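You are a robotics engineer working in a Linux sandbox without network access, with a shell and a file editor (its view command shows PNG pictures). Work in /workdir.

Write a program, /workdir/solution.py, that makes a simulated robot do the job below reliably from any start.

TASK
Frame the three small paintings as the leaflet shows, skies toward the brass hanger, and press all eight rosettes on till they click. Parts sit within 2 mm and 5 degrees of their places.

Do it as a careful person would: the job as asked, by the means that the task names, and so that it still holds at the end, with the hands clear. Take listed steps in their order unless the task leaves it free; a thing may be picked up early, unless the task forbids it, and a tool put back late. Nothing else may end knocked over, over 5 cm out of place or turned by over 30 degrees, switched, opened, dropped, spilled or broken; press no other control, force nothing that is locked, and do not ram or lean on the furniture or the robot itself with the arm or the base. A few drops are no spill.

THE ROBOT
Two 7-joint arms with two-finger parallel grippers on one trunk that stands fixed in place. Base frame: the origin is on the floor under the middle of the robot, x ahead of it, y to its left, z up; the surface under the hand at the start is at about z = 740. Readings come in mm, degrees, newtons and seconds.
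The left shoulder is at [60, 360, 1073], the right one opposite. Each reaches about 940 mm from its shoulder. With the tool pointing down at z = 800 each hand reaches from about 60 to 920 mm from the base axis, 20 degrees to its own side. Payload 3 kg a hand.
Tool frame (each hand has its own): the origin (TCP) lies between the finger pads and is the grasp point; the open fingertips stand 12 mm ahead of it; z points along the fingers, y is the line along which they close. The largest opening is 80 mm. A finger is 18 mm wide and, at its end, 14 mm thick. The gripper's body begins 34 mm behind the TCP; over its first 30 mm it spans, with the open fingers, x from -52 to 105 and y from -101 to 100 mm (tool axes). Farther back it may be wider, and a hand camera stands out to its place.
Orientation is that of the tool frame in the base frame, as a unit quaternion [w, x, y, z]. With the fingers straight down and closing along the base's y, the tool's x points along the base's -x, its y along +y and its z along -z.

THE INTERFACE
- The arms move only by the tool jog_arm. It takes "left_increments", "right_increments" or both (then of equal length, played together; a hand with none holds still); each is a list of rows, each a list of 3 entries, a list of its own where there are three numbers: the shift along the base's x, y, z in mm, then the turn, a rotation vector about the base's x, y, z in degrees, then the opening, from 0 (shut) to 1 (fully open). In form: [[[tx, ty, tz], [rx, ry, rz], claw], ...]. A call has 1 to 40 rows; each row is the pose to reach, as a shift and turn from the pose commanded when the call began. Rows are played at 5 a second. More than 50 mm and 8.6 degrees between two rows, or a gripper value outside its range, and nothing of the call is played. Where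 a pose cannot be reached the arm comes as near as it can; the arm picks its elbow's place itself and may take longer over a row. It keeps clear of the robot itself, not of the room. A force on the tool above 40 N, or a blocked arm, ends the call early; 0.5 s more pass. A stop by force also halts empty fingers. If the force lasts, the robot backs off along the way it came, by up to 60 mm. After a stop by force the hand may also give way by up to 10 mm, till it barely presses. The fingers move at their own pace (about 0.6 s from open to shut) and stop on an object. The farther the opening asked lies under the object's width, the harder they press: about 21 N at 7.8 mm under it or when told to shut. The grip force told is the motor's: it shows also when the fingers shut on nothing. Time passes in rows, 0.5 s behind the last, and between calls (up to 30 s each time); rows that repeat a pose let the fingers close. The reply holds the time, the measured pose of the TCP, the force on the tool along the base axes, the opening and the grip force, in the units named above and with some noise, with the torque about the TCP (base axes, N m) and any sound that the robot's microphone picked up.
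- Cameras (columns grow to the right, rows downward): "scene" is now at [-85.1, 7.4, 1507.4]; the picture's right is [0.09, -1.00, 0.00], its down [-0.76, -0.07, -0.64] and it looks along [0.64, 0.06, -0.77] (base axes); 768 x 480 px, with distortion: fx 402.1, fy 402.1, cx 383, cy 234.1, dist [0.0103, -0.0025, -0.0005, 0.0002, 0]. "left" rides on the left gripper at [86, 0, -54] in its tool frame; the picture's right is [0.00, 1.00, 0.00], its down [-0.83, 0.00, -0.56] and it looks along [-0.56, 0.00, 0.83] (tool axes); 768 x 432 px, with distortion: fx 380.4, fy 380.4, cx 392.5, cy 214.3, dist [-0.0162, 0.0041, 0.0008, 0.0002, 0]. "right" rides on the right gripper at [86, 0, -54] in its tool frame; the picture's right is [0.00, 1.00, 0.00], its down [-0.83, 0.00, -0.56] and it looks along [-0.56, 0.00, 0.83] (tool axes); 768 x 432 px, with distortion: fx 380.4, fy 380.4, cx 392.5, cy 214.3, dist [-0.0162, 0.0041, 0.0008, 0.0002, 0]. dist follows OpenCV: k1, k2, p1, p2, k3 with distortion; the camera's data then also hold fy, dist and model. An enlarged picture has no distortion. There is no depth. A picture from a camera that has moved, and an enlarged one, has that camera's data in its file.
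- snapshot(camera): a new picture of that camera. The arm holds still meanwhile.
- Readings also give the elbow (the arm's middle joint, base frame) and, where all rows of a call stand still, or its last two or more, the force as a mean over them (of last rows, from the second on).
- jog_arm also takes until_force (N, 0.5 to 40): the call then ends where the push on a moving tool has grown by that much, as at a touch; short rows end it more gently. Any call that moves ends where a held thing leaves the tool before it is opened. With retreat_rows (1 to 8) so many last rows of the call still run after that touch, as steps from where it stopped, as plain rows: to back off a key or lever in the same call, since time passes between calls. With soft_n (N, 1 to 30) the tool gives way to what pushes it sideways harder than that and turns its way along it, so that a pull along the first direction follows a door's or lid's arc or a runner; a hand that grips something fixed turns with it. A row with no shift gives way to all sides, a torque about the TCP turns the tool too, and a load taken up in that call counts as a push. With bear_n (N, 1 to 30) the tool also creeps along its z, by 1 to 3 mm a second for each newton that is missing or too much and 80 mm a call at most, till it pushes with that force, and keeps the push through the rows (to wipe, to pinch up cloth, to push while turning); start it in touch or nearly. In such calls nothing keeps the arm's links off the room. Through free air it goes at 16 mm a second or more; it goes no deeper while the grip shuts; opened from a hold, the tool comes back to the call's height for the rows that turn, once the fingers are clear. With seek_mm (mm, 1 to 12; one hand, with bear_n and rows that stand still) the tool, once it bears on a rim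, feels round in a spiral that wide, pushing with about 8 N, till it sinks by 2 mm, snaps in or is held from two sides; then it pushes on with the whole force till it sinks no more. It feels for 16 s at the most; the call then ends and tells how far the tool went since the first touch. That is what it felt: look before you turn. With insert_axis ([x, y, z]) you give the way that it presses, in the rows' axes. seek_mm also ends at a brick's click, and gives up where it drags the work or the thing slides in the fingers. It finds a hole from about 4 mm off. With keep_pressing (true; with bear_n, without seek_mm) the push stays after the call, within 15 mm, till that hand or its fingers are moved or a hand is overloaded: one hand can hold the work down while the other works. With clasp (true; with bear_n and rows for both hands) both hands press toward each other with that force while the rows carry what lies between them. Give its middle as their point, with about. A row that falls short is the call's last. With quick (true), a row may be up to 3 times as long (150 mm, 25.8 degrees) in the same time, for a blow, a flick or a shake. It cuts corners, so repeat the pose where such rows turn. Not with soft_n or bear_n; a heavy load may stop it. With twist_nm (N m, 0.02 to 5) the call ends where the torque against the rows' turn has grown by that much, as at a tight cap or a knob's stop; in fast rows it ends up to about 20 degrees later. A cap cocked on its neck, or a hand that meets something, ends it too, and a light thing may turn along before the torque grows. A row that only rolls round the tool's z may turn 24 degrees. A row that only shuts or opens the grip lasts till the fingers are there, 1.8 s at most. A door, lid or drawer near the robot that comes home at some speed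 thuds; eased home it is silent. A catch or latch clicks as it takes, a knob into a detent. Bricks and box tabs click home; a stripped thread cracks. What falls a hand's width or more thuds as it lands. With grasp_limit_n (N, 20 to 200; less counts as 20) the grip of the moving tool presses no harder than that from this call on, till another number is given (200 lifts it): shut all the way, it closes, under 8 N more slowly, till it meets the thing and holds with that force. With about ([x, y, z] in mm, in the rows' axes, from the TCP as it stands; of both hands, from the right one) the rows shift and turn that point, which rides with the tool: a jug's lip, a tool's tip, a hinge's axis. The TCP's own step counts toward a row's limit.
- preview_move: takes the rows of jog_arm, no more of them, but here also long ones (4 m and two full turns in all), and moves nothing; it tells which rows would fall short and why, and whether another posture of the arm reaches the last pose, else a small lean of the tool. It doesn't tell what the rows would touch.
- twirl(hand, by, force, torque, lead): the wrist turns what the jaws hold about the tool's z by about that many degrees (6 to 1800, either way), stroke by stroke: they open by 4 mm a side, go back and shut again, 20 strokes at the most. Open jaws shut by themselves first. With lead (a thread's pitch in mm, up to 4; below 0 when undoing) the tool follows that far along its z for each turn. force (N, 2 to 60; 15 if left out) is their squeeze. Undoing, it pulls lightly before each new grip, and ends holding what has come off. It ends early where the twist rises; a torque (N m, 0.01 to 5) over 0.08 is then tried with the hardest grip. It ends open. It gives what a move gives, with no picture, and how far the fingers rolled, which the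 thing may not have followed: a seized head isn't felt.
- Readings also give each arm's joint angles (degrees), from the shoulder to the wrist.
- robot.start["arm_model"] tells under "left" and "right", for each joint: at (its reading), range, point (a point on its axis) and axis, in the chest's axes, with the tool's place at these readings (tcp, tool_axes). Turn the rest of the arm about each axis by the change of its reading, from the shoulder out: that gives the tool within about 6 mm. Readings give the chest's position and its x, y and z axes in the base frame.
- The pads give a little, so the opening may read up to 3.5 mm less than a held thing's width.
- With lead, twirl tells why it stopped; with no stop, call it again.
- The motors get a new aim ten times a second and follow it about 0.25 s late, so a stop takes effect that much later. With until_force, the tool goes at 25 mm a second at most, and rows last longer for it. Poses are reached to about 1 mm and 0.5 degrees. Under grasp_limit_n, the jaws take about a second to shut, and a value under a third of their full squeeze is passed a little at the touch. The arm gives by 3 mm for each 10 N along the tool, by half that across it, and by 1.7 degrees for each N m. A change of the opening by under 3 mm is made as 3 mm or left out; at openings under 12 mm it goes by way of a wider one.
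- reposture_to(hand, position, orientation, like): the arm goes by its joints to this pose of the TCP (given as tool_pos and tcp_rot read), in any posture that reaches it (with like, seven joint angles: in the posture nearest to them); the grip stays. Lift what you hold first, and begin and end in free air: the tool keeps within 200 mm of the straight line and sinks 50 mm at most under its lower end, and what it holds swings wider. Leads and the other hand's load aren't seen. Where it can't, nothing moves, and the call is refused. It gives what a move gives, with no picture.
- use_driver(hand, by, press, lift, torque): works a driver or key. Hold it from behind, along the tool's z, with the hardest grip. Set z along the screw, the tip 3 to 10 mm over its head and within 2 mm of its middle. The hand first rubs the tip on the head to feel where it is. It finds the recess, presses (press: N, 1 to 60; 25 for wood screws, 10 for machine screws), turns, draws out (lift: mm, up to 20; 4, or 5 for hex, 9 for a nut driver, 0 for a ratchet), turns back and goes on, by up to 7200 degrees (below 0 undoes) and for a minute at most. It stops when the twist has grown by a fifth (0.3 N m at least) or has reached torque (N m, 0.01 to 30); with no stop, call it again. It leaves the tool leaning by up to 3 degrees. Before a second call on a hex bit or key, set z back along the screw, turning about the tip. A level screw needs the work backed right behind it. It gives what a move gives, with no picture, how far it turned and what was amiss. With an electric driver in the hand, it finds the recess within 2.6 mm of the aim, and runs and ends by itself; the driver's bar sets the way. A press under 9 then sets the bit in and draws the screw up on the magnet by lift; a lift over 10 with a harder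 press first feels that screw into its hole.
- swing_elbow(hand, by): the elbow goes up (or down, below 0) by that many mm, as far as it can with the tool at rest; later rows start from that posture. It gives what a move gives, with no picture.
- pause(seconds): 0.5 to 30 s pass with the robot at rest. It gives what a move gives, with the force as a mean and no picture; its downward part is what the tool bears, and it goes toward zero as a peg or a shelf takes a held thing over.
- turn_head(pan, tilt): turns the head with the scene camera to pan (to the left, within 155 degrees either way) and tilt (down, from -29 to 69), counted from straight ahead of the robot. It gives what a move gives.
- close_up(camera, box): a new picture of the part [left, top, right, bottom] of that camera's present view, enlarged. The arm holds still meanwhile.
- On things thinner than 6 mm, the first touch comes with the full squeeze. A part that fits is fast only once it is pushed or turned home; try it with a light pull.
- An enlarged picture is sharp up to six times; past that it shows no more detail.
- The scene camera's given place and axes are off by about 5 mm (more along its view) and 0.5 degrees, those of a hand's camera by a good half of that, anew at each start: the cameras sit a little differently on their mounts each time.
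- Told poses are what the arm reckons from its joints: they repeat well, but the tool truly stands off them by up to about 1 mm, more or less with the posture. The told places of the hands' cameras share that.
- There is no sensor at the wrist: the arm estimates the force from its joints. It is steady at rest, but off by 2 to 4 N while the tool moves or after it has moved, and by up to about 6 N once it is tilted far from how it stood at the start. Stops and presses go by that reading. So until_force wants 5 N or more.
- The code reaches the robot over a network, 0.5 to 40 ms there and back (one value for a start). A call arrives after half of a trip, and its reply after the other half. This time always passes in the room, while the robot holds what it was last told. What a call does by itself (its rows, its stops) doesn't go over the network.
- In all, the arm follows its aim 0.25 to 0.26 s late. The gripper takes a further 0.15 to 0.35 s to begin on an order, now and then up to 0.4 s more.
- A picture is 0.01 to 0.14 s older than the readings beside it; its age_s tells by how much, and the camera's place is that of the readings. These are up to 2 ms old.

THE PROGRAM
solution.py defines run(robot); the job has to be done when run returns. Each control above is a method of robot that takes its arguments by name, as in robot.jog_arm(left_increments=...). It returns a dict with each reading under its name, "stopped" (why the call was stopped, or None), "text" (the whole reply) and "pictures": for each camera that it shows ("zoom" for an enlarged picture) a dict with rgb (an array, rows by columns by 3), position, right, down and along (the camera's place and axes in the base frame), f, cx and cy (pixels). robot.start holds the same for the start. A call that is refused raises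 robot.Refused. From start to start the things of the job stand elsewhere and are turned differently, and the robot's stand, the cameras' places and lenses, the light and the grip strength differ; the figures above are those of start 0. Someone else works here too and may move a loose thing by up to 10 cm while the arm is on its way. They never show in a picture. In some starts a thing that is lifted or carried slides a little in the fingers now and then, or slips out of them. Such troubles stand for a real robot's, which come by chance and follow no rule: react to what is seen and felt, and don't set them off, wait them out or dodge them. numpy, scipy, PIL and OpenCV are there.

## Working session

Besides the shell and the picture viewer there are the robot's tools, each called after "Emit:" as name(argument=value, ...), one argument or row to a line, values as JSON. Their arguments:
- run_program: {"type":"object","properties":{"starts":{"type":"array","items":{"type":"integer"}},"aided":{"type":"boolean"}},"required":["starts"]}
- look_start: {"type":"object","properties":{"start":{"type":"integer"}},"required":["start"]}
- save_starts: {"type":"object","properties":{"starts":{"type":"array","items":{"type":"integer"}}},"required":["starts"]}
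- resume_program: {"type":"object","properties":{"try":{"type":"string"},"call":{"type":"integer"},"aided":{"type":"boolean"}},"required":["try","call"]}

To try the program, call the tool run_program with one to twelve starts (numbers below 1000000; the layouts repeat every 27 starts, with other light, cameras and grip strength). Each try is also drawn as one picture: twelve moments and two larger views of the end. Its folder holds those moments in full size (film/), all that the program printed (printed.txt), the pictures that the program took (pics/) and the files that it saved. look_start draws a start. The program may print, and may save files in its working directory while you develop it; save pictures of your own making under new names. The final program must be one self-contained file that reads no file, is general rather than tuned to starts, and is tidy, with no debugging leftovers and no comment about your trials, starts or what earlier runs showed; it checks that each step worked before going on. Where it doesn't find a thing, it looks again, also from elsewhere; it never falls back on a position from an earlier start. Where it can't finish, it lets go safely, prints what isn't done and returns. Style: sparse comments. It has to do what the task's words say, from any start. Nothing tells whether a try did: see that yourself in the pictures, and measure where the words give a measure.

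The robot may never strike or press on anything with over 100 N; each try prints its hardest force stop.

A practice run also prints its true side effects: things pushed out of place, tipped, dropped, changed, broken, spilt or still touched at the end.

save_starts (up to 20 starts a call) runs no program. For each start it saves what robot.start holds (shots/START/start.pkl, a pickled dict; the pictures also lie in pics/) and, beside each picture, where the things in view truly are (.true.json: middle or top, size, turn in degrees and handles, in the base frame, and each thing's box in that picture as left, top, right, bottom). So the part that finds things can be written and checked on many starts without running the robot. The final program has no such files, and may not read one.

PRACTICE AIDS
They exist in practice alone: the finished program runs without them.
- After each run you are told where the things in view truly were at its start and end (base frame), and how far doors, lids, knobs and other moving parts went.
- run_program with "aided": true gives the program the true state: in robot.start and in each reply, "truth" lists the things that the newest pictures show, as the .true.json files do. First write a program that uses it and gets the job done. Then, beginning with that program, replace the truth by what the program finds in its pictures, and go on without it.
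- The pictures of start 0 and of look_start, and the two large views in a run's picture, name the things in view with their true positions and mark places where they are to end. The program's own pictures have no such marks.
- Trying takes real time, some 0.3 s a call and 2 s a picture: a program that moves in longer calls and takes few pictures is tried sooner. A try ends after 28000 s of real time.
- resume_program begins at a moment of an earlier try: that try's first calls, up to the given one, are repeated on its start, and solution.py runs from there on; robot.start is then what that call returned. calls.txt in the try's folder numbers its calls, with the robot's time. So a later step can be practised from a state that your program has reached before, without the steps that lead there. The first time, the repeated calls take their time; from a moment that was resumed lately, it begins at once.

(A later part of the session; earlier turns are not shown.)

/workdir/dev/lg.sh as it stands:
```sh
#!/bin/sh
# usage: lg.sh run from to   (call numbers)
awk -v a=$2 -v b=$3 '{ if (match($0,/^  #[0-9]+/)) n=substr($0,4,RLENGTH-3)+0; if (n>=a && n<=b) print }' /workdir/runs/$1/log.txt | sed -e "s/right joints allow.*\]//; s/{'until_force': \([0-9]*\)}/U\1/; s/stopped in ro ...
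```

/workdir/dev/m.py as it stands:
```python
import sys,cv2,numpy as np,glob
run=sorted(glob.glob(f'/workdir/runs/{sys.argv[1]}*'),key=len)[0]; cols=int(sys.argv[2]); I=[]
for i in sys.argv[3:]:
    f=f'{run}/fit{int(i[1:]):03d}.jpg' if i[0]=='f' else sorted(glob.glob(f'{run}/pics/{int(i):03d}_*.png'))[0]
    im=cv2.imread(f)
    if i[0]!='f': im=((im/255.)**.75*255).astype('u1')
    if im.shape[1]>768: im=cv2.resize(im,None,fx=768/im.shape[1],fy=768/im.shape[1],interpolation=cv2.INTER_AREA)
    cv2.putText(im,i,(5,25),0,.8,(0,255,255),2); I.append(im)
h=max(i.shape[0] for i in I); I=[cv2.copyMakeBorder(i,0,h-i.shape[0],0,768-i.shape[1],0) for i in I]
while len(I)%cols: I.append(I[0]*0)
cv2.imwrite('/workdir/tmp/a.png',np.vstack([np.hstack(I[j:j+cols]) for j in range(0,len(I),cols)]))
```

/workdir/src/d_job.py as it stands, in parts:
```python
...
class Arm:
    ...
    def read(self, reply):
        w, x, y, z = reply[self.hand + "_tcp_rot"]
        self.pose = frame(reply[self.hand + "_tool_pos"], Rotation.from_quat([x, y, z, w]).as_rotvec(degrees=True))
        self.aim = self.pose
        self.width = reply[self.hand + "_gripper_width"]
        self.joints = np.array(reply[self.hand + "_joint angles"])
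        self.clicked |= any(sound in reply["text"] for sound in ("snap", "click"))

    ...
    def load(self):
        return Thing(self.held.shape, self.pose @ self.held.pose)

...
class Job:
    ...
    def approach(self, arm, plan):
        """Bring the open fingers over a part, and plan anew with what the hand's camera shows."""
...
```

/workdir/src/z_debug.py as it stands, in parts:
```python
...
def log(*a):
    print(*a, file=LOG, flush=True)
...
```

```bash
cd /workdir; dev/lg.sh 016_start4 222 250 260; echo; dev/lg.sh 016_start13 215 236 260
```

```text
 #222 jog_ l n2 [ 0. 0. 29.7] -> [674.4, -83.4, 859.6] w 80.0 F [1.3, 0.7, 1.0] t 359.0 
 #223 jog_ l n26 [-213.42 482.5 92.37] -> [461.5, 399.3, 952.1] w 80.0 F [2.6, 0.0, 0.7] t 364.7 
 #224 jog_ l n14 [-111.5 250.7 47.9] -> [349.4, 649.4, 999.7] w 80.0 F [1.3, 0.3, 0.5] t 368.1 
 #225 repo l n1 0 -> [350.4, 650.4, 999.8] w 80.0 F [0.9, 0.5, 0.9] t 369.2 
survey 11 loose of 11 (10.8s)
choose short rail at [538.25 372.5 71.88] -> slot [ 0. -37.5] cost -0.8 left tool [ 538.25 372.5 760.5 -108.12] open 40 grip [ 0. 20.5 0. ] (1.1s)
 #228 jog_ l n21 [ 187.85 -277.9 -169.3 ] -> [537.5, 371.6, 830.5] w 80.0 F [0.3, 3.2, 0.0] t 375.9 
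 fit98 inspect short rail q 0.97 d [ 0.07 0.46 -0.09 0. -0.09 -0.19] at [537.83 372.72 739.91 71.69] truth [538.0, 373.0, 749.0] yaw -108.0 tilt 0 z [740.0, 758.0]
 #230 jog_ l n5 [ -3.42 -10.23 -50. ] -> [534.2, 361.9, 781.1] w 40.0 F [-0.4, 1.1, 0.9] t 378.2 
 #231 jog_ l n2 [-0.12 -0.53 -0.6 ] U8 -> [534.2, 361.5, 780.0] w 40.0 F [0.2, 0.8, 0.4] t 379.1 
 fit99 approach short rail q 0.98 d [-0.17 -0.37 0.14 -0. -0.07 -0.04] at [538.14 372.49 740.14 71.65] truth [538.0, 373.0, 749.0] yaw -108.0 tilt 0 z [740.0, 758.0]
approach short rail at [537.85 372.77 71.69] -> slot [ 0. -37.5] cost 0.3 left tool [ 534.34 360.99 760.5 -108.31] open 40 grip [12. 20.5 0. ] (8.5s)
 #233 jog_ l n6 [ 0.26 -0.39 -20. ] U7 -> [534.6, 360.8, 760.3] w 40.0 F [0.5, 0.8, 0.6] t 381.0 
 #234 jog_ l n3 [ 0.26 -0.19 -0.2 ] -> [534.6, 360.8, 760.2] w 23.2 F [0.8, 0.4, 0.5] t 382.1 
 #235 jog_ l n3 [ 0. 0. 12.] -> [534.5, 360.3, 771.8] w 23.2 F [1.2, 1.5, 0.2] t 383.2 
 fit100 measure_load short rail q 0.97 d [-0.04 0.11 0.52 -0.09 0.03 -0.15] at [ 538.34 371.71 751.82 -108.45] 
measure_load tool in part [12.04 -0.12 19.98 0.09 -0.03 0.15] (0.1s)
 #237 jog_ l n21 [ 138.87 -368.51 32.29] -> [574.0, 257.4, 796.7] w 0.0 F [0.3, 0.7, 0.1] t 385.2 stopped in row 7 (left hand): the held thing left the tool; the commanded pose is now the measured one
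SETBACK the short rail slipped out of the fingers
 #238 jog_ l n4 [ 0. 0. 63.3] -> [573.6, 257.5, 859.9] w 0.0 F [0.4, 0.7, 0.5] t 386.5 
 #239 jog_ l n24 [-223.6 392.5 140.1] -> [349.9, 649.7, 1000.3] w 79.5 F [1.0, 0.6, 0.0] t 392.4 
survey 11 loose of 11 (7.8s)
choose short rail at [538.29 325.53 86.19] -> slot [ 0. -37.5] cost -0.8 left tool [538.29 325.53 760.5 -93.81] open 40 grip [ 0. 20.5 0. ] (1.0s)
 #242 jog_ l n21 [ 188.39 -324.17 -169.8 ] -> [538.6, 325.3, 829.7] w 79.5 F [0.2, 2.6, 1.2] t 399.1 
 fit101 inspect short rail q 0.44 d [ 8.02 -4.19 -0.01 -0.01 -0.02 0.25] at [543.01 333.26 739.99 86.44] truth [546.0, 327.0, 751.0] yaw -94.0 tilt 57 z [736.0, 766.0]
SETBACK the short rail is not where it was
 #244 jog_ l n3 [ 0. 0. 30.3] -> [538.3, 325.6, 860.6] w 79.5 F [0.0, 0.1, -1.0] t 400.3 
 #245 jog_ l n21 [-188.3 324.4 139.4] -> [350.1, 649.6, 999.7] w 79.5 F [0.9, -0.3, 0.4] t 405.1 
 #246 repo l n1 0 -> [350.2, 650.6, 999.9] w 79.5 F [0.7, 1.3, 1.8] t 406.2 
survey 11 loose of 11 (7.0s)
choose short rail at [538.4 325.33 86.14] -> slot [ 0. -37.5] cost -0.6 left tool [537.59 313.35 760.5 -93.86] open 40 grip [12. 20.5 0. ] (1.1s)
 #249 jog_ l n22 [ 187.39 -337.25 -169.4 ] -> [536.9, 312.8, 830.8] w 79.5 F [1.8, 0.7, 2.4] t 413.1 
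 fit102 inspect short rail q 0.40 d [-1.84 -3.84 -0.01 -0.01 0.01 0.31] at [542.11 323.23 739.99 86.45] truth [546.0, 327.0, 751.0] yaw -94.0 tilt 57 z [736.0, 766.0]
SETBACK the short rail is not where it was

 #215 jog_ l n2 [ 0. 0. 29.6] -> [674.7, -82.3, 859.9] w 79.8 F [-0.5, 0.9, 1.5] t 335.0 
 #216 jog_ l n26 [-219.39 494.8 94.66] -> [454.2, 413.0, 954.2] w 79.8 F [0.7, 0.6, 1.4] t 340.8 
 #217 jog_ l n13 [-104.2 237. 45.8] -> [350.7, 650.0, 1000.6] w 79.8 F [0.8, 0.6, 0.2] t 343.9 
 #218 repo l n1 0 -> [349.9, 650.1, 1000.0] w 79.8 F [-0.3, 0.3, 1.1] t 345.3 
survey 11 loose of 11 (10.3s)
choose short rail at [523.48 84. 85.04] -> slot [ 0. -37.5] cost -0.3 left tool [523.48 84. 760.5 -94.96] open 40 grip [ 0. 20.5 0. ] (1.3s)
 #221 jog_ l n26 [ 154.98 -505.44 -151.34] -> [504.3, 144.8, 848.1] w 79.8 F [-0.1, 1.3, 2.7] t 353.3 
 #222 jog_ l n4 [ 19.18 -60.8 -17.6 ] -> [524.4, 83.8, 830.9] w 79.8 F [1.2, 2.4, 2.4] t 354.6 
 fit106 inspect short rail q 0.00 d [0. 0. 0. 0. 0. 0.] at [550.4 293.55 740. 65.8 ] truth [549.0, 293.0, 749.0] yaw 66.0 tilt 0 z [740.0, 758.0]
 fit107 inspect short rail q 1.00 d [-0.78 0.83 0.15 -0. -0. 0.08] at [522.58 83.3 740.15 85.12] truth [522.0, 83.0, 749.0] yaw -95.0 tilt 0 z [740.0, 758.0]
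 fit108 inspect rosette q 0.79 d [ 2.01 -0.01 -0.15 0.04 -0. 16.84] at [542.01 -35.01 739.85 16.84] truth [542.0, -35.0, 747.0] yaw -2.0 tilt 0 z [740.0, 753.0]
 #224 jog_ l n5 [ -2.85 -12.55 -50.4 ] -> [520.5, 71.3, 780.8] w 39.8 F [2.0, 0.6, 1.6] t 357.2 
 #225 jog_ l n2 [ 1.05 -0.05 -0.3 ] U8 -> [522.0, 71.6, 780.3] w 39.8 F [1.7, 1.1, 2.3] t 358.1 
 fit109 approach short rail q 0.99 d [ 0.16 -0.37 0.47 -0.01 0. -0. ] at [522.95 83.33 740.47 85.12] truth [522.0, 83.0, 749.0] yaw -95.0 tilt 0 z [740.0, 758.0]
approach short rail at [522.57 83.21 85.12] -> slot [ 0. -37.5] cost 0.3 left tool [521.89 71.01 760.5 -94.88] open 40 grip [12. 20.5 0. ] (10.1s)
 #227 jog_ l n6 [ 0.34 -0.24 -20. ] U7 -> [522.7, 71.4, 760.8] w 39.8 F [1.3, 1.1, 2.7] t 360.0 
 #228 jog_ l n3 [0.81 0.39 0.3 ] -> [523.5, 71.3, 760.7] w 23.4 F [1.4, 0.5, 2.3] t 361.1 
 #229 jog_ l n3 [ 0. 0. 12.] -> [523.5, 71.4, 773.0] w 0.0 F [1.1, 0.9, 2.2] t 362.5 stopped in row 3 (left hand): the held thing left the tool; the commanded pose is now the measured one
SETBACK the short rail slipped out of the fingers
 #230 jog_ l n4 [ 0. 0. 87.] -> [523.0, 71.3, 859.9] w 0.0 F [-0.9, 0.5, 1.0] t 363.8 
 #231 jog_ l n26 [-149.14 498.88 120.78] -> [373.7, 570.7, 981.2] w 80.1 F [1.2, 0.7, 0.4] t 370.4 
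 #232 jog_ l n5 [-23.7 79.3 18.8] -> [350.6, 649.2, 999.2] w 80.1 F [0.8, 0.4, 1.3] t 371.9 
survey 11 loose of 11 (8.7s)
choose short rail at [523.6 82.58 85.64] -> slot [ 0. -37.5] cost -0.3 left tool [523.6 82.58 760.5 -94.36] open 40 grip [ 0. 20.5 0. ] (1.5s)
 #235 jog_ l n26 [ 154.46 -505.91 -150.62] -> [505.2, 143.1, 849.1] w 80.1 F [1.0, 0.5, 1.1] t 380.0 
 #236 jog_ l n4 [ 18.4 -60.52 -18.6 ] -> [523.7, 83.1, 830.5] w 80.1 F [-0.8, 1.0, 2.0] t 381.4 
 fit110 inspect short rail q 0.99 d [ 0.43 1.05 0.1 0. -0.04 -0.02] at [522.58 83.09 740.1 85.62] truth [522.0, 83.0, 749.0] yaw -94.0 tilt 0 z [740.0, 758.0]
 fit111 inspect rosette q 0.77 d [ 0.17 0.01 -0.14 0.05 -0.03 -0.75] at [542.16 -34.74 739.86 16.09] truth [542.0, -35.0, 747.0] yaw -2.0 tilt 0 z [740.0, 753.0]
```

```bash
cd /workdir; dev/lg.sh 016_start3 197 214 230; echo; dev/lg.sh 016_start3 264 274 230; echo; dev/lg.sh 016_start8 286 296 230; echo;  dev/lg.sh 016_start22 198 208 230
```

```text
 #199 jog_ l n19 [ 206.09 -256.43 -169.5 ] -> [556.3, 393.1, 830.2] w 80.0 F [-0.4, 1.1, -0.5] t 326.9 
 fit79 inspect long rail q 0.91 d [ 0.18 0.3 0.16 -0. -0.02 0.08] at [555.6 393.35 740.16 89.18] truth [556.0, 395.0, 749.0] yaw -91.0 tilt 0 z [740.0, 758.0]
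 #201 jog_ l n5 [ -0.92 -14.84 -49.7 ] -> [555.2, 378.8, 780.7] w 40.0 F [0.5, 0.6, 1.6] t 329.3 
 #202 jog_ l n2 [ 0.18 -0.54 -0.2 ] U8 -> [555.3, 377.8, 780.5] w 40.0 F [0.9, 0.4, -0.8] t 330.3 
 fit80 approach long rail q 0.98 d [-0.08 -0.23 0.51 0.01 -0.05 -0.02] at [555.83 393.18 740.51 89.16] truth [556.0, 395.0, 749.0] yaw -91.0 tilt 0 z [740.0, 758.0]
approach long rail at [555.6 393.25 89.18] -> slot [50. 0.] cost 0.4 left tool [555.6 377.77 760.5 -90.82] open 40 grip [15. 20.5 0. ] (8.5s)
 #204 jog_ l n7 [ 0.22 -0.48 -20. ] U7 -> [555.9, 377.8, 760.6] w 40.0 F [1.4, -0.8, 1.0] t 332.4 
 #205 jog_ l n3 [0.3 0.03 0.1 ] -> [555.8, 377.8, 760.6] w 23.3 F [1.1, -0.6, 1.2] t 333.5 
 #206 jog_ l n3 [ 0. 0. 12.] -> [555.5, 377.8, 772.5] w 23.3 F [0.4, 0.0, -2.7] t 334.6 
 fit81 measure_load long rail q 0.96 d [74.22 0.3 0.16 0.38 0.28 0.25] at [554.51 318.62 752.32 -90.88] 
measure_load tool in part [-59.25 0.08 19.98 -0.38 -0.28 -0.25] (0.1s)
 #208 jog_ l n2 [ 0.1 -0.03 -12. ] U6 -> [555.9, 377.5, 760.9] w 23.3 F [2.0, 0.2, -1.6] t 336.0 
 #209 jog_ l n3 [ 0.3 -0.27 0.4 ] -> [556.0, 377.5, 761.0] w 28.3 F [2.2, 0.3, -1.6] t 337.1 
SETBACK the long rail lies askew in the fingers
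 #210 jog_ l n5 [ 0. 0. 99.] -> [555.6, 377.7, 860.0] w 28.3 F [0.7, -0.8, -2.1] t 338.6 
 #211 jog_ l n19 [-205.6 272.3 140. ] -> [350.2, 649.7, 1000.3] w 80.0 F [0.7, 0.2, -1.0] t 343.6 
survey 13 loose of 13 (7.5s)
choose long rail at [555.18 395.35 89.1 ] -> slot [50. 0.] cost -0.6 left tool [555.18 395.35 760.5 -90.9 ] open 40 grip [ 0. 20.5 0. ] (0.4s)
 #214 jog_ l n19 [ 204.98 -254.35 -169.8 ] -> [555.6, 395.4, 829.9] w 80.0 F [-1.1, 1.0, -0.9] t 350.0 
 fit82 inspect long rail q 0.91 d [-1.79 -0.65 0.15 -0. -0.07 0. ] at [555.8 393.55 740.15 89.1 ] truth [556.0, 395.0, 749.0] yaw -91.0 tilt 0 z [740.0, 758.0]

 #264 jog_ l n3 [ 0. 0. 30.7] -> [673.9, -33.4, 860.6] w 80.0 F [0.7, -0.8, -2.9] t 422.5 
 #265 jog_ l n26 [-231.36 488.14 99.57] -> [442.5, 454.9, 960.2] w 80.0 F [0.7, -2.1, -1.4] t 428.3 
 #266 jog_ l n11 [-92.5 195.1 39.8] -> [349.7, 650.4, 998.9] w 80.0 F [0.3, 0.0, -1.0] t 431.0 
 #267 repo l n1 0 -> [350.0, 649.9, 1000.1] w 80.0 F [0.2, 0.0, 1.9] t 432.8 
survey 11 loose of 11 (11.7s)
choose short rail at [529.28 74.37 89.78] -> slot [ 0. -37.5] cost -0.4 left tool [529.28 74.37 760.5 -90.22] open 40 grip [ 0. 20.5 0. ] (1.6s)
 #270 jog_ l n26 [ 154.55 -496.15 -146.21] -> [504.2, 153.5, 853.8] w 80.0 F [0.4, 1.0, -1.1] t 441.1 
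 #271 jog_ l n5 [ 25.08 -79.13 -23.3 ] -> [529.3, 75.0, 830.7] w 80.0 F [0.2, 1.6, 0.0] t 442.6 
 fit103 inspect short rail q 0.39 d [ 4.4 5.84 0.08 -0. -0.01 -1.15] at [523.46 78.79 740.08 88.62] truth [525.0, 148.0, 749.0] yaw -91.0 tilt 0 z [740.0, 758.0]
SETBACK the short rail is not where it was
 #273 jog_ l n2 [ 0. 0. 29.3] -> [529.7, 74.7, 859.6] w 80.0 F [1.2, 0.8, -2.2] t 443.7 
 #274 jog_ l n26 [-154.91 495.95 121.03] -> [374.3, 570.7, 981.1] w 80.0 F [1.1, -1.8, -1.1] t 449.4 

 #286 repo l n1 0 -> [350.1, 650.2, 1000.0] w 79.9 F [-1.4, 0.1, -0.2] t 459.4 
survey 10 loose of 10 (11.2s)
choose short rail at [492.01 147.58 6.75] -> slot [ 0. 112.5] cost -0.2 left tool [492.01 147.58 760.5 6.75] open 40 grip [ 0. 20.5 0. ] (1.1s)
 #289 jog_ l n26 [ 141.91 -502.62 -169.5 ] -> [491.6, 147.1, 830.3] w 79.9 F [-0.6, 1.4, 1.1] t 467.0 
 #290 jog_ l n1 [0.41 0.48 0.2 ] -> [492.7, 148.1, 830.6] w 79.9 F [-0.7, 0.5, 0.9] t 467.7 
 fit120 inspect short rail q 0.98 d [ 0.28 1.56 0.04 -0. 0.08 0.21] at [492.11 149.16 740.04 6.96] truth [491.0, 149.0, 749.0] yaw 7.0 tilt 0 z [740.0, 758.0]
 #292 jog_ l n5 [ 11.34 2.51 -50.1 ] -> [503.7, 150.4, 780.1] w 40.0 F [-0.3, -0.6, 0.9] t 470.3 
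 #293 jog_ l n2 [0.34 0.21 0.4 ] U8 -> [503.7, 150.4, 781.2] w 40.0 F [0.0, -0.9, 0.8] t 471.2 
 fit121 approach short rail q 0.09 d [-0.27 8.24 -0.12 -0. 0.09 -1.34] at [490.86 157.3 739.88 5.62] truth [401.0, 179.0, 749.0] yaw 9.0 tilt 0 z [740.0, 758.0]
SETBACK the short rail is not where it was
 #295 jog_ l n4 [-0.34 -0.21 79.5 ] -> [503.3, 150.3, 860.5] w 40.0 F [-0.6, 0.7, 0.5] t 472.7 
 #296 jog_ l n26 [-153.3 499.7 139.5] -> [349.9, 650.1, 999.8] w 79.9 F [-0.3, 0.1, 0.8] t 478.8 

 #198 jog_ r n9 [ -84.6 -146.8 33.3] -> [349.9, -649.8, 999.7] w 79.8 F [-1.1, 0.6, -0.4] t 310.5 
 #199 repo r n1 0 -> [350.3, -650.0, 1000.4] w 79.8 F [1.6, 2.1, -1.0] t 312.3 
survey 14 loose of 14 (9.4s)
choose long rail at [607.63 394.51 102.49] -> slot [-50. 0.] cost -0.6 left tool [607.63 394.51 760.5 -77.51] open 40 grip [ 0. 20.5 0. ] (0.8s)
 #202 jog_ l n21 [ 257.63 -255.79 -169.2 ] -> [606.8, 393.3, 830.8] w 80.0 F [-0.7, 0.7, 0.5] t 319.4 
 fit91 inspect long rail q 0.91 d [ 0.08 0.73 0.23 -0.01 0.08 0.15] at [606.9 394.42 740.23 102.64] truth [607.0, 394.0, 749.0] yaw -78.0 tilt 0 z [740.0, 758.0]
 #204 jog_ l n5 [ 3.41 -13.64 -50.3 ] -> [610.6, 380.8, 780.5] w 40.1 F [0.6, 0.3, 2.3] t 322.0 
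 #205 jog_ l n2 [-0.39 -1.14 0. ] U8 -> [610.7, 379.1, 780.2] w 40.1 F [-1.3, 2.3, 2.4] t 322.9 
 fit92 approach long rail q 0.19 d [ 2.48 -7.22 -0.05 -0. -0. -1.25] at [613.43 398.3 739.95 101.39] truth [625.0, 448.0, 749.0] yaw -78.0 tilt 0 z [740.0, 758.0]
SETBACK the long rail is not where it was
 #207 jog_ l n4 [ 0.49 -0.56 79.5 ] -> [610.6, 378.4, 859.8] w 40.1 F [0.5, 0.6, 0.3] t 324.4 
 #208 jog_ l n21 [-260.6 271.6 140.2] -> [350.2, 650.6, 1000.0] w 80.0 F [0.3, -0.4, 0.9] t 329.5 
survey 14 loose of 14 (8.0s)
choose long rail at [625.26 449.06 101.61] -> slot [-50. 0.] cost -0.7 left tool [625.26 449.06 760.5 -78.39] open 40 grip [ 0. 20.5 0. ] (1.0s)
```

```bash
cd /workdir; dev/lg.sh 016_start22 108 180 210 | grep -v "measure_board\|fit.* measure_load" | cut -c1-200 | head -120
```

```text
 #110 jog_ r n26 [ 431.15 294.55 -150.34] -> [781.1, -355.0, 850.3] w 80.0 F [1.5, 0.4, -1.1] t 193.1 
 #111 jog_ r n5 [ 68.73 46.98 -24.1 ] -> [849.6, -308.5, 825.3] w 80.0 F [1.6, 0.7, -0.5] t 194.6 
 fit53 inspect moor painting q 0.92 d [-0.05 0.11 -0.28 -0.01 -0.05 0.04] at [ 852.94 -298.46 739.72 -107.34] truth [852.0, -299.0, 745.0] yaw 163.0 tilt 0 z [740.0, 749.0]
 fit54 inspect rosette q 0.77 d [-0.08 -0.34 -0.12 -0.04 0.03 1.16] at [ 869.2 -211.98 739.88 -4.41] truth [869.0, -213.0, 747.0] yaw 14.0 tilt 0 z [740.0, 753.0]
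 #113 jog_ r n5 [ -2.68 -9.23 -49.1 ] -> [846.8, -317.6, 776.5] w 73.9 F [-1.4, 2.2, -2.5] t 196.8 
 #114 jog_ r n2 [ 0.12 -0.13 -0.3 ] U8 -> [847.2, -317.8, 775.8] w 73.9 F [-0.4, 1.5, -0.3] t 197.8 
 fit55 approach moor painting q 0.93 d [-0.7 0.01 0. 0.01 -0.08 -0.19] at [ 853.1 -297.98 740. -107.53] truth [852.0, -299.0, 745.0] yaw 163.0 tilt 0 z [740.0, 749.0]
approach moor painting at [ 852.88 -298.64 -107.34] -> slot [ 0. -75.] cost 4.1 right tool [ 847.14 -317.06 756.2 72.66] open 74 grip [20. 16.2 0. ] (13.5s)
 #116 jog_ r n6 [ 0.22 0.67 -20. ] U7 -> [847.4, -316.7, 755.7] w 73.9 F [0.1, 1.3, -1.2] t 199.6 
 #117 jog_ r n3 [ 0.26 0.36 -0.5 ] -> [847.4, -316.6, 755.4] w 56.8 F [-0.4, -0.1, 1.3] t 201.2 
 #118 jog_ r n3 [ 0. 0. 12.] -> [847.3, -316.5, 767.8] w 56.8 F [0.2, 3.2, -1.8] t 202.3 
measure_load tool in part [ 20.15 -1.18 15.35 -0.09 -0.05 179.52] (0.1s)
 #120 jog_ r n20 [-115.37 271.33 30.84] -> [732.8, -45.1, 798.5] w 56.8 F [0.1, 1.2, -0.2] t 206.9 
 #121 jog_ r n2 [ -0.87 -0.07 -28.15] U8 -> [731.5, -45.2, 770.0] w 56.8 F [-0.6, -1.1, -0.2] t 208.8 
measure_load tool in part [ 17.95 0.22 15.28 -0.16 0.08 179.3 ] (0.1s)
sight [ 1.89 -0.25 8.28 0.18 -0.3 0.35] xy 2.12 top 8.54 (1.0s)
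 #123 jog_ r n2 [-2.28 0.17 0.28] U8 -> [729.6, -45.6, 771.0] w 56.8 F [1.0, -1.0, -1.0] t 209.8 
measure_load tool in part [ 17.99 0.04 15.17 -0.18 0.18 179.45] (0.1s)
sight [-0.03 -0.35 9.61 0.25 0.34 0.2 ] xy 0.48 top 9.93 (0.9s)
 #125 jog_ r n2 [-0.14 -0.23 -3.14] U8 -> [728.7, -45.8, 767.4] w 56.8 F [1.2, 2.1, -1.2] t 210.8 
 #126 jog_ r n3 [ 0. 0. -6.] U9 -> [728.9, -45.7, 761.5] w 56.8 F [0.8, 1.5, -2.0] t 211.9 
 #127 jog_ r n2 [ 0. 0. -1.] U9 -> [729.0, -45.6, 761.4] w 56.8 F [1.3, 1.1, 0.7] t 212.8 
measure_load tool in part [ 21.27 2.34 17.35 12.95 -2.5 -178.63] (0.1s)
sight [-6.29 -1.58 1.05 1.73 8.4 -1.24] xy 7.64 top 6.49 (1.3s)
 #129 jog_ r n5 [-2.8 0.08 11.1 ] -> [726.3, -45.4, 771.6] w 56.8 F [-0.3, 1.0, 0.4] t 214.5 
 #130 jog_ r n2 [ 0.41 0.25 -0.01] U9 -> [727.1, -45.5, 771.4] w 56.8 F [1.2, 2.5, -1.7] t 215.4 
 #131 jog_ r n15 [-0.67 -2.06 -7. ] U14 -> [726.5, -45.6, 767.8] w 56.8 F [3.8, 2.8, 2.0] t 218.9 
 #132 jog_ r n4 [ 0.67 2.06 -1.99] U9 -> [726.9, -45.4, 765.3] w 56.8 F [0.8, 1.5, 3.7] t 220.2 
measure_load tool in part [ 17.39 -0.25 15.78 -6.51 1.43 179.59] (0.1s)
sight [ 0.02 -0.23 2.44 -0.49 -3.89 0.16] xy 0.37 top 4.83 (1.0s)
 #134 jog_ r n2 [ 1.3 -0.39 5.44] -> [727.7, -45.5, 767.7] w 56.8 F [-0.2, 1.5, -1.2] t 221.3 
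 #135 jog_ r n2 [0. 0. 2.67] -> [728.0, -45.5, 770.6] w 56.8 F [0.6, 1.8, -0.9] t 222.2 
 #136 jog_ r n3 [-0.02 0.15 3.63] -> [727.7, -45.1, 774.7] w 56.8 F [0.0, 0.1, -1.9] t 223.3 
 #137 jog_ r n2 [ 0.28 -0.25 -3.92] U8 -> [728.4, -45.9, 770.6] w 56.8 F [-0.8, 1.8, -0.6] t 224.2 
measure_load tool in part [ 17.34 0.03 15.37 -8.19 1.06 179.53] (0.1s)
sight [-0.29 -0.42 9.46 0.11 1.32 0.16] xy 0.62 top 10.25 (1.0s)
 #139 jog_ r n2 [ 0.33 -0.16 -3.23] U8 -> [729.0, -45.7, 767.8] w 56.8 F [-0.4, 2.3, 0.0] t 225.2 
 #140 jog_ r n3 [ 0. 0. -6.] U9 -> [729.5, -45.6, 764.2] w 56.8 F [-1.0, -0.1, 6.3] t 226.3 
 #141 jog_ r n3 [ 0. 0. -1.] U9 -> [729.5, -45.6, 763.8] w 56.8 F [0.1, -1.4, 7.9] t 227.4 
measure_load tool in part [ 17.54 0.36 15.49 -6.05 2.23 179.33] (0.1s)
sight [ 1.57 -0.22 1.56 1. -1.28 0.45] xy 1.87 top 2.77 (1.1s)
 #143 jog_ r n2 [1.53 0.19 5.58] -> [729.6, -45.0, 765.4] w 56.8 F [-0.3, 0.1, -0.7] t 228.5 
 #144 jog_ r n2 [ 0.25 -0.32 0.72] U9 -> [730.7, -46.1, 766.4] w 56.8 F [-1.4, 1.2, -1.1] t 229.4 
 #145 jog_ r n7 [ 0. 0. -3.] U14 -> [730.4, -46.5, 765.1] w 56.8 F [0.9, -0.5, 1.0] t 231.3 
 #146 jog_ r n3 [ 0. 0. -2.27] U9 -> [730.8, -46.1, 764.9] w 56.8 F [-0.3, -1.4, 2.2] t 232.4 
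measure_load tool in part [ 17.35 0.13 15.66 -5.79 0.98 179.4 ] (0.1s)
sight [ 2.66 -1.02 2.92 -0.58 -0.4 0.32] xy 3.06 top 3.43 (1.1s)
 #148 jog_ r n2 [ 1.06 -0.94 5.95] -> [731.2, -46.7, 767.1] w 56.8 F [-0.1, 1.0, -1.5] t 233.4 
 #149 jog_ r n2 [0. 0. 4.07] -> [731.2, -46.6, 771.6] w 56.8 F [-1.1, 0.0, -2.1] t 234.3 
 #150 jog_ r n3 [-2.94 1.27 2.06] -> [728.6, -45.6, 773.7] w 56.8 F [-0.2, 2.3, -1.3] t 235.4 
 #151 jog_ r n2 [-0.34 0.27 -3.04] U8 -> [728.6, -44.9, 770.6] w 56.8 F [0.0, 1.6, 1.0] t 236.3 
measure_load tool in part [ 17.51 0.01 15.24 -6.14 0.94 179.61] (0.1s)
sight [ 0.19 0.59 8.96 -0.2 0.11 -0.37] xy 0.88 top 9.12 (1.0s)
 #153 jog_ r n2 [ 0.08 -0.08 -2.99] U8 -> [728.7, -44.8, 767.6] w 56.8 F [0.0, 2.5, 0.7] t 237.4 
 #154 jog_ r n3 [ 0. 0. -6.] U9 -> [728.6, -44.9, 763.7] w 56.8 F [-1.4, 0.1, 2.4] t 238.5 
 #155 jog_ r n3 [ 0. 0. -1.] U9 -> [728.5, -44.9, 763.4] w 56.8 F [-2.2, 1.1, 4.5] t 239.6 
measure_load tool in part [ 17.64 -0.02 15.3 -5.65 1.07 179.53] (0.1s)
sight [ 0.07 0.5 1.93 0.43 -0.21 0.08] xy 0.56 top 2.27 (1.2s)
 #157 jog_ r n2 [0.21 0.62 4.5 ] -> [728.7, -44.5, 765.0] w 56.8 F [-0.1, 0.2, -1.7] t 240.6 
 #158 jog_ r n2 [-0.14 -0.28 0.17] U9 -> [728.7, -44.5, 765.4] w 56.8 F [-0.5, 0.1, -2.0] t 241.6 
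 #159 jog_ r n6 [ 0. -2.17 -2.5 ] U14 -> [727.9, -46.0, 763.1] w 56.8 F [0.4, 7.4, -1.5] t 243.3 
 #160 jog_ r n3 [ 0. 2.17 -2.27] U9 -> [728.2, -45.4, 761.9] w 56.6 F [0.2, 0.7, 1.7] t 244.4 
measure_load tool in part [ 18.72 1.13 16.3 11.09 -3.84 -178.38] (0.1s)
sight [-3.09 -0.5 0.46 1.94 3.4 -1.45] xy 4.11 top 3.30 (1.3s)
 #162 jog_ r n3 [-1.28 -0.09 6.97] -> [726.8, -44.8, 767.4] w 56.8 F [0.3, 0.9, -2.0] t 245.6 
 #163 jog_ r n2 [0. 0. 4.2] -> [726.9, -44.9, 771.6] w 56.8 F [1.4, 0.3, -1.4] t 246.5 
SETBACK the moor painting does not go in
 #164 jog_ r n25 [-209.34 80.87 -3.3 ] -> [518.4, 36.3, 768.5] w 56.8 F [2.3, -1.7, -1.0] t 252.3 
 #165 jog_ r n2 [ -0.84 -0.33 -13.2 ] U6 -> [517.4, 35.8, 759.3] w 56.8 F [0.5, 1.5, 0.0] t 253.5 TOUCH
 #166 jog_ r n3 [0. 0. 0.] -> [517.3, 35.9, 759.8] w 61.8 F [0.2, 0.4, -0.6] t 255.4 
 #167 jog_ r n5 [ 0. 0. 100.2] -> [517.0, 35.5, 860.2] w 61.8 F [-0.4, 1.3, 0.9] t 256.9 
 #168 jog_ r n26 [-126.52 -519.32 105.91] -> [390.8, -484.3, 966.6] w 79.8 F [0.6, 1.0, -1.9] t 262.9 
 #169 jog_ r n9 [ -40.8 -165.7 33.4] -> [350.5, -649.0, 999.0] w 79.8 F [-1.5, 0.3, -1.9] t 265.2 
 #170 repo r n1 0 -> [350.3, -649.9, 999.9] w 79.8 F [0.7, 1.4, -0.2] t 266.5 
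survey 15 loose of 15 (12.3s)
choose moor painting at [ 530.04 49.81 -133.71] -> slot [ 0. -75.] cost 0.6 right tool [530.04 49.81 756.2 46.29] open 74 grip [ 0. 16.2 0. ] (1.4s)
 #173 jog_ r n26 [ 132.16 514.49 -127.72] -> [482.1, -135.5, 872.1] w 79.8 F [0.4, 0.3, -0.5] t 275.3 
 #174 jog_ r n10 [ 47.94 185.31 -45.9 ] -> [530.1, 49.6, 826.7] w 79.8 F [1.1, -1.4, -2.3] t 277.8 
 fit78 inspect moor painting q 0.83 d [-0.44 0.19 0.06 0. 0.03 0.93] at [ 530.49 49.99 740.06 -132.78] truth [529.0, 49.0, 745.0] yaw 137.0 tilt 0 z [740.0, 749.0]
 fit79 inspect rosette q 0.79 d [ 4.35 -0.2 -0.23 -0.04 -0.01 -0.74] at [568.35 -31.2 739.77 -0.74] truth [566.0, -32.0, 747.0] yaw 88.0 tilt 0 z [740.0, 753.0]
 fit80 inspect rosette q 0.76 d [ 9.29 2.2 -0.05 -0. -0.03 16.17] at [617.29 99.2 739.95 16.17] truth [616.0, 97.0, 747.0] yaw -74.0 tilt 0 z [740.0, 753.0]
 #176 jog_ r n5 [ 7.21 7.76 -50.5 ] -> [537.5, 58.0, 775.5] w 73.7 F [-0.4, 2.2, -0.2] t 280.1 
 #177 jog_ r n2 [-0.19 -0.64 0.7 ] U8 -> [537.6, 56.7, 776.7] w 73.7 F [-1.5, 2.0, -0.8] t 281.0 
 fit81 approach moor painting q 0.97 d [ 0.2 -0.28 -0.29 0.02 0.02 -0.42] at [ 530.17 50.06 739.71 -133.2 ] truth [529.0, 49.0, 745.0] yaw 137.0 tilt 0 z [740.0, 749.0]
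approach moor painting at [ 530.52 50.02 -132.78] -> slot [ 0. -75.] cost 0.9 right tool [536.81 57.23 756.2 47.22] open 74 grip [-10. 16.2 0. ] (10.2s)
 #179 jog_ r n7 [ -0.5 -0.12 -20. ] U7 -> [536.6, 56.9, 756.5] w 73.7 F [1.2, 0.0, -0.7] t 283.1 
 #180 jog_ r n3 [-0.21 -0.33 0.3 ] -> [536.6, 56.9, 756.5] w 56.8 F [1.2, -0.2, -0.6] t 284.6 
```

```bash
cd /workdir; dev/lg.sh 016_start22 121 162 210 | grep "fit.* measure_" | cut -c1-140; python3 dev/m.py 016_start22 2 f59 f61 f62 f63 f64 f66
```

```text
 fit57 measure_load moor painting q 0.88 d [ 2.19 -0.79 0.07 0.09 0.05 0.22] at [713.56 -45.49 754.71 0.47] 
 fit58 measure_board board q 0.89 d [-0.11 -0.58 0.57 0.1 0.29 -0.06] at [711.42 29.78 740.57 0.13] 
 fit59 measure_load moor painting q 0.91 d [-0.04 0.19 0.11 0.06 0.01 -0.16] at [711.46 -45.65 756.01 0.31] 
 fit60 measure_board board q 0.87 d [-0.14 -0.05 0.53 0.1 0.23 -0.02] at [711.28 29.73 740.53 0.11] 
 fit61 measure_load moor painting q 0.54 d [ 0.23 -0.05 -0.42 -0.08 0.28 0.03] at [711.09 -45.71 746.04 0.34] 
 fit62 measure_load moor painting q 0.60 d [-5.07 -1.87 -1.64 1.52 8.17 -1.44] at [705.32 -47. 747.38 -1.24] 
 fit63 measure_board board q 0.87 d [ 0.12 -0.12 0.48 0.13 0.23 0.02] at [711.4 29.61 740.48 0.14] 
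 fit64 measure_load moor painting q 0.94 d [ 4.64 2.54 1.88 -0.74 -4.13 1.18] at [710.61 -45.38 748.38 0.28] 
 fit65 measure_board board q 0.89 d [-1. 0.25 -0.06 -0.01 0.02 0.01] at [710.41 29.85 739.94 0.14] 
 fit66 measure_load moor painting q 0.88 d [-0.14 -0.32 0.4 -0.23 1.07 -0.02] at [710.68 -45.99 755.67 0.28] 
 fit67 measure_board board q 0.92 d [ 0.37 -0.44 0.18 -0.02 0.12 -0.02] at [710.77 29.42 740.18 0.12] 
 fit68 measure_load moor painting q 0.80 d [ 0.05 -0.2 -0.12 0.73 -1.36 0.31] at [712.31 -45.86 747.91 0.62] 
 fit69 measure_board board q 0.91 d [-0.24 -0.05 0.41 0.04 -0.01 0.04] at [710.53 29.37 740.41 0.16] 
 fit70 measure_load moor painting q 0.87 d [ 0.22 0.08 -0.17 -0.79 -0.17 -0.08] at [713.57 -46.53 749.11 0.49] 
 fit71 measure_board board q 0.94 d [ 0.16 0.12 0.25 0.04 -0.03 0.01] at [710.69 29.49 740.25 0.17] 
 fit72 measure_load moor painting q 0.94 d [-0.2 0.13 0.43 -0.02 0.22 -0.22] at [710.99 -44.83 755.47 -0.3 ] 
 fit73 measure_board board q 0.85 d [-0.06 0.12 0.68 0.13 0.25 -0.09] at [710.63 29.61 740.68 0.08] 
 fit74 measure_load moor painting q 0.92 d [-0.07 0.04 -0.07 0.07 -0.32 0.1 ] at [710.9 -44.84 748.04 0.28] 
 fit75 measure_board board q 0.92 d [-0.07 0.04 0.12 0.01 0.03 0.12] at [710.57 29.65 740.12 0.2 ] 
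 fit76 measure_load moor painting q 0.64 d [-1.79 -0.75 -0.94 1.85 3.5 -1.57] at [708.46 -45.57 746.81 -1.25] 
 fit77 measure_board board q 0.83 d [0.61 0.3 0.48 0.11 0.27 0.06] at [711.17 29.96 740.48 0.26] 
```

View /workdir/tmp/a.png

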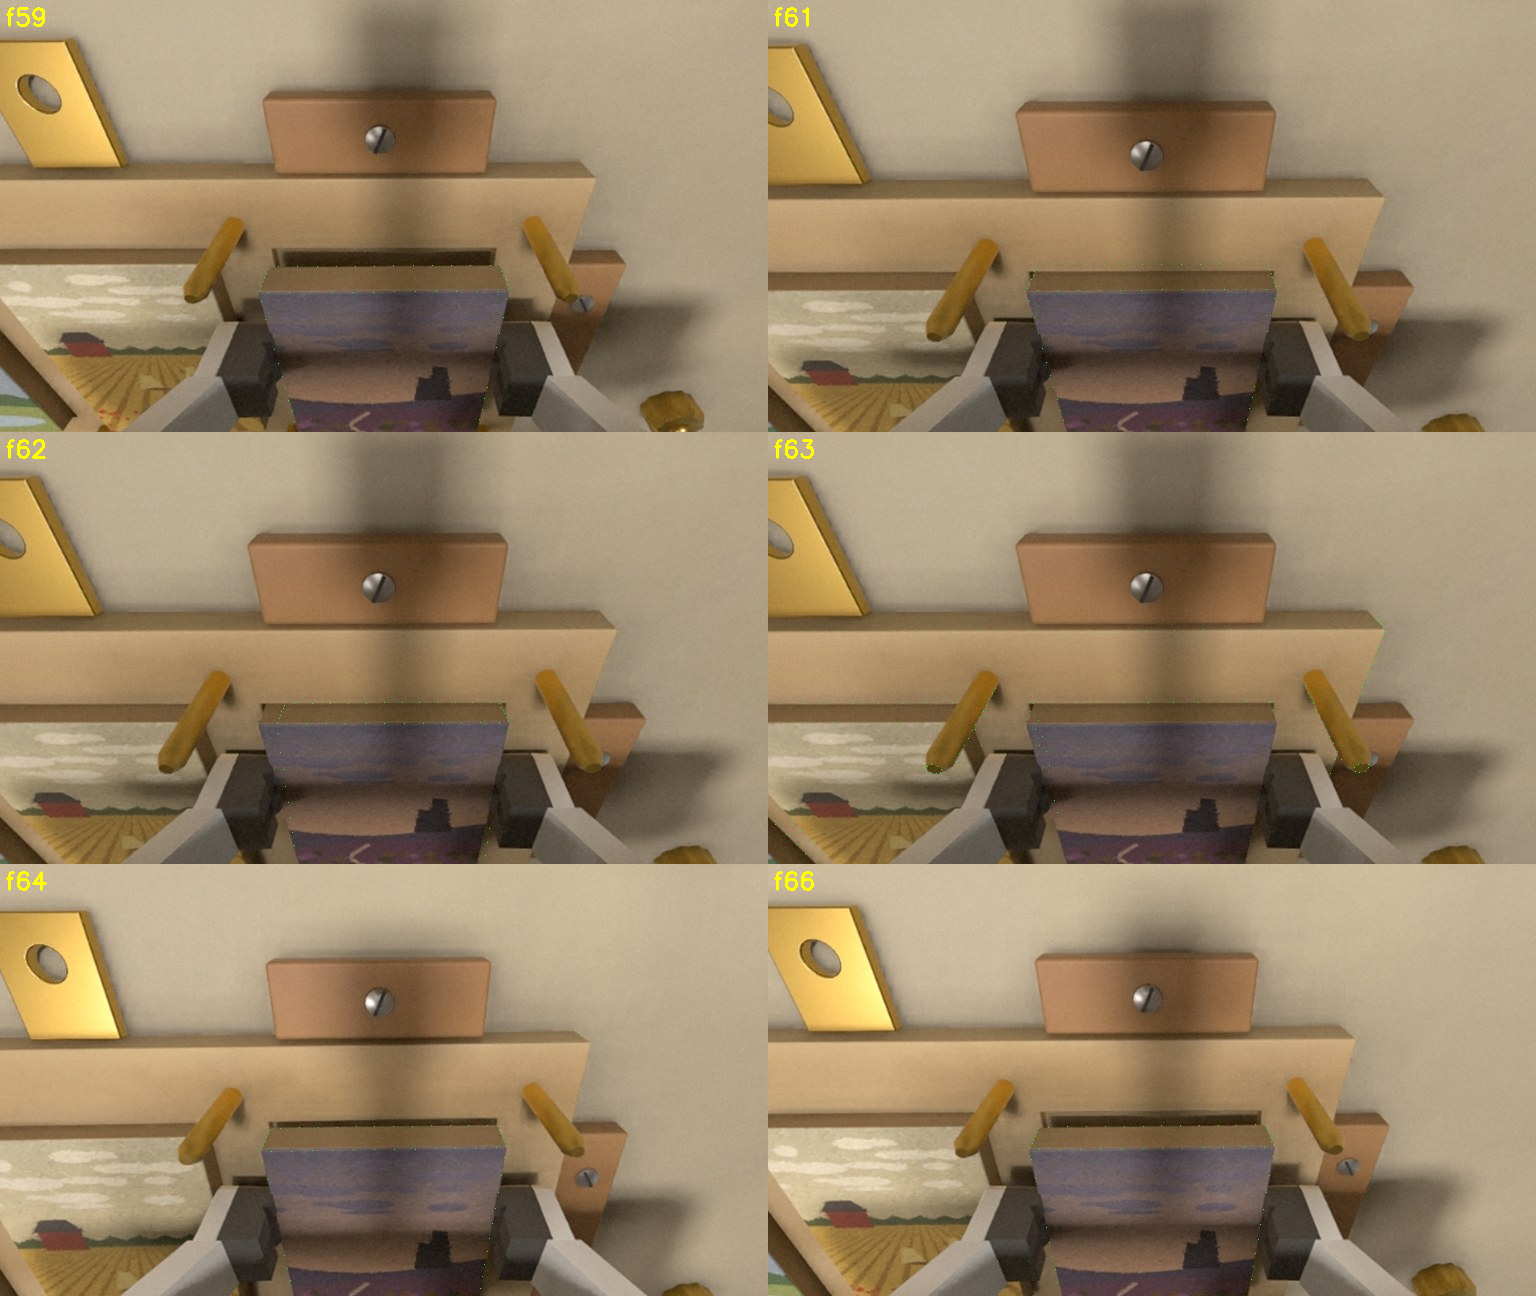

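```bash
cd /workdir; cat > dev/st.py <<'E'
import sys,glob,re,collections,numpy as np
Q=collections.defaultdict(list); D=collections.defaultdict(list)
for f in sorted(sum([glob.glob(f'/workdir/runs/{p}_*/log.txt') for p in sys.argv[1:]],[])):
    t=open(f).read()
    print(f.split('/')[-2],'snaps',t.count('heard: snap'),'U28',t.count("'until_force': 28"),'aside',len(re.findall(r'^approach.*ASIDE',t,re.M)),'drag',len(re.findall(r'^approach.*DRAG',t,re.M)),'sights',t.count('\nsight'),'heard',set(re.findall(r'heard: ([a-z ,]+)',t)), t.strip().split('\n')[-1])
    for m in re.finditer(r'fit\d+ (\w+) ([a-z ]+) q ([\d.]+) d \[([^\]]*)\]',t):
        k=(m[1],m[2].split()[-1] if 'painting' in m[2] else m[2]); Q[k].append(float(m[3])); D[k].append(np.fromstring(m[4],sep=' '))
np.set_printoptions(precision=2,suppress=True,linewidth=200)
for k in sorted(Q):
    q=np.array(Q[k]); 
    print('%-14s %-11s n%4d'%(*k,len(q)),np.percentile(q[q>0],[0,3,10,50,90]), np.percentile(np.abs(D[k]),100,axis=0) if k[0] in('check',) else '')
E
python3 dev/st.py 016
```

```text
016_start0 snaps 8 U28 8 aside 2 drag 0 sights 53 heard {'snap'} END 1384s calls 600
016_start13 snaps 8 U28 10 aside 2 drag 2 sights 53 heard {'snap'} END 1449s calls 622
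016_start22 snaps 8 U28 8 aside 4 drag 2 sights 61 heard {'snap'} END 1485s calls 696
016_start3 snaps 8 U28 8 aside 3 drag 0 sights 56 heard {'snap'} END 1451s calls 661
016_start4 snaps 0 U28 0 aside 1 drag 0 sights 19 heard set() END 543s calls 288
016_start5 snaps 8 U28 8 aside 1 drag 0 sights 60 heard {'snap'} END 1352s calls 613
016_start6 snaps 8 U28 8 aside 2 drag 0 sights 50 heard {'snap'} END 1273s calls 587
016_start8 snaps 8 U28 8 aside 3 drag 0 sights 51 heard {'snap'} END 1368s calls 625
approach       long rail   n  18 [0.19 0.56 0.93 0.95 0.98] 
approach       painting    n  29 [0.79 0.83 0.84 0.94 0.97] 
approach       rosette     n  64 [0.7  0.75 0.78 0.83 0.91] 
approach       short rail  n  38 [0.09 0.81 0.95 0.97 0.99] 
calibrate_hand board       n  48 [0.88 0.88 0.89 0.91 0.92] 
check          long rail   n  16 [0.81 0.82 0.83 0.87 0.88] [0.45 0.14 0.52 0.39 0.15 0.07]
check          painting    n  24 [0.75 0.78 0.81 0.87 0.92] [0.89 0.79 0.82 0.4  1.99 0.55]
check          rosette     n  56 [0.67 0.7  0.72 0.82 0.91] [2.16 0.6  3.34 1.2  2.12 5.66]
check          short rail  n  29 [0.79 0.82 0.84 0.9  0.93] [0.74 0.25 1.24 0.43 0.45 0.34]
find_board     board       n  32 [0.32 0.32 0.38 0.85 0.86] 
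find_leaflet   leaflet     n  96 [0.24 0.25 0.31 0.57 0.94] 
inspect        long rail   n  24 [0.87 0.87 0.88 0.91 0.94] 
inspect        painting    n  29 [0.8  0.81 0.83 0.95 0.97] 
inspect        rosette     n  85 [0.65 0.68 0.75 0.84 0.89] 
inspect        short rail  n  69 [0.39 0.39 0.45 0.97 0.99] 
measure_board  board       n 528 [0.59 0.71 0.76 0.85 0.9 ] 
measure_load   long rail   n  79 [0.81 0.84 0.86 0.91 0.96] 
measure_load   painting    n 130 [0.51 0.59 0.66 0.88 0.94] 
measure_load   rosette     n 217 [0.46 0.73 0.79 0.84 0.88] 
measure_load   short rail  n 128 [0.59 0.72 0.76 0.9  0.96] 
```

```bash
cd /workdir; python3 dev/m.py 016_start4 2 f101 f102; ls runs/016_start4/pics | tail -32 | head -8; python3 - <<'E'
import pickle
f=open('/workdir/runs/016_start4/truth.pkl','rb'); n,t=pickle.load(f); print(n,t[5])
E
```

```text
292_left.json
292_left.png
295_zoom.json
295_zoom.png
296_zoom.json
296_zoom.png
299_left.json
299_left.png
1 {'name': 'short frame rail', 'centre': [538.0, 373.0, 749.0], 'size': [168.0, 24.0, 18.0], 'yaw': -108.0, 'tilt': 0, 'foot_top_z': [740.0, 758.0]}
```

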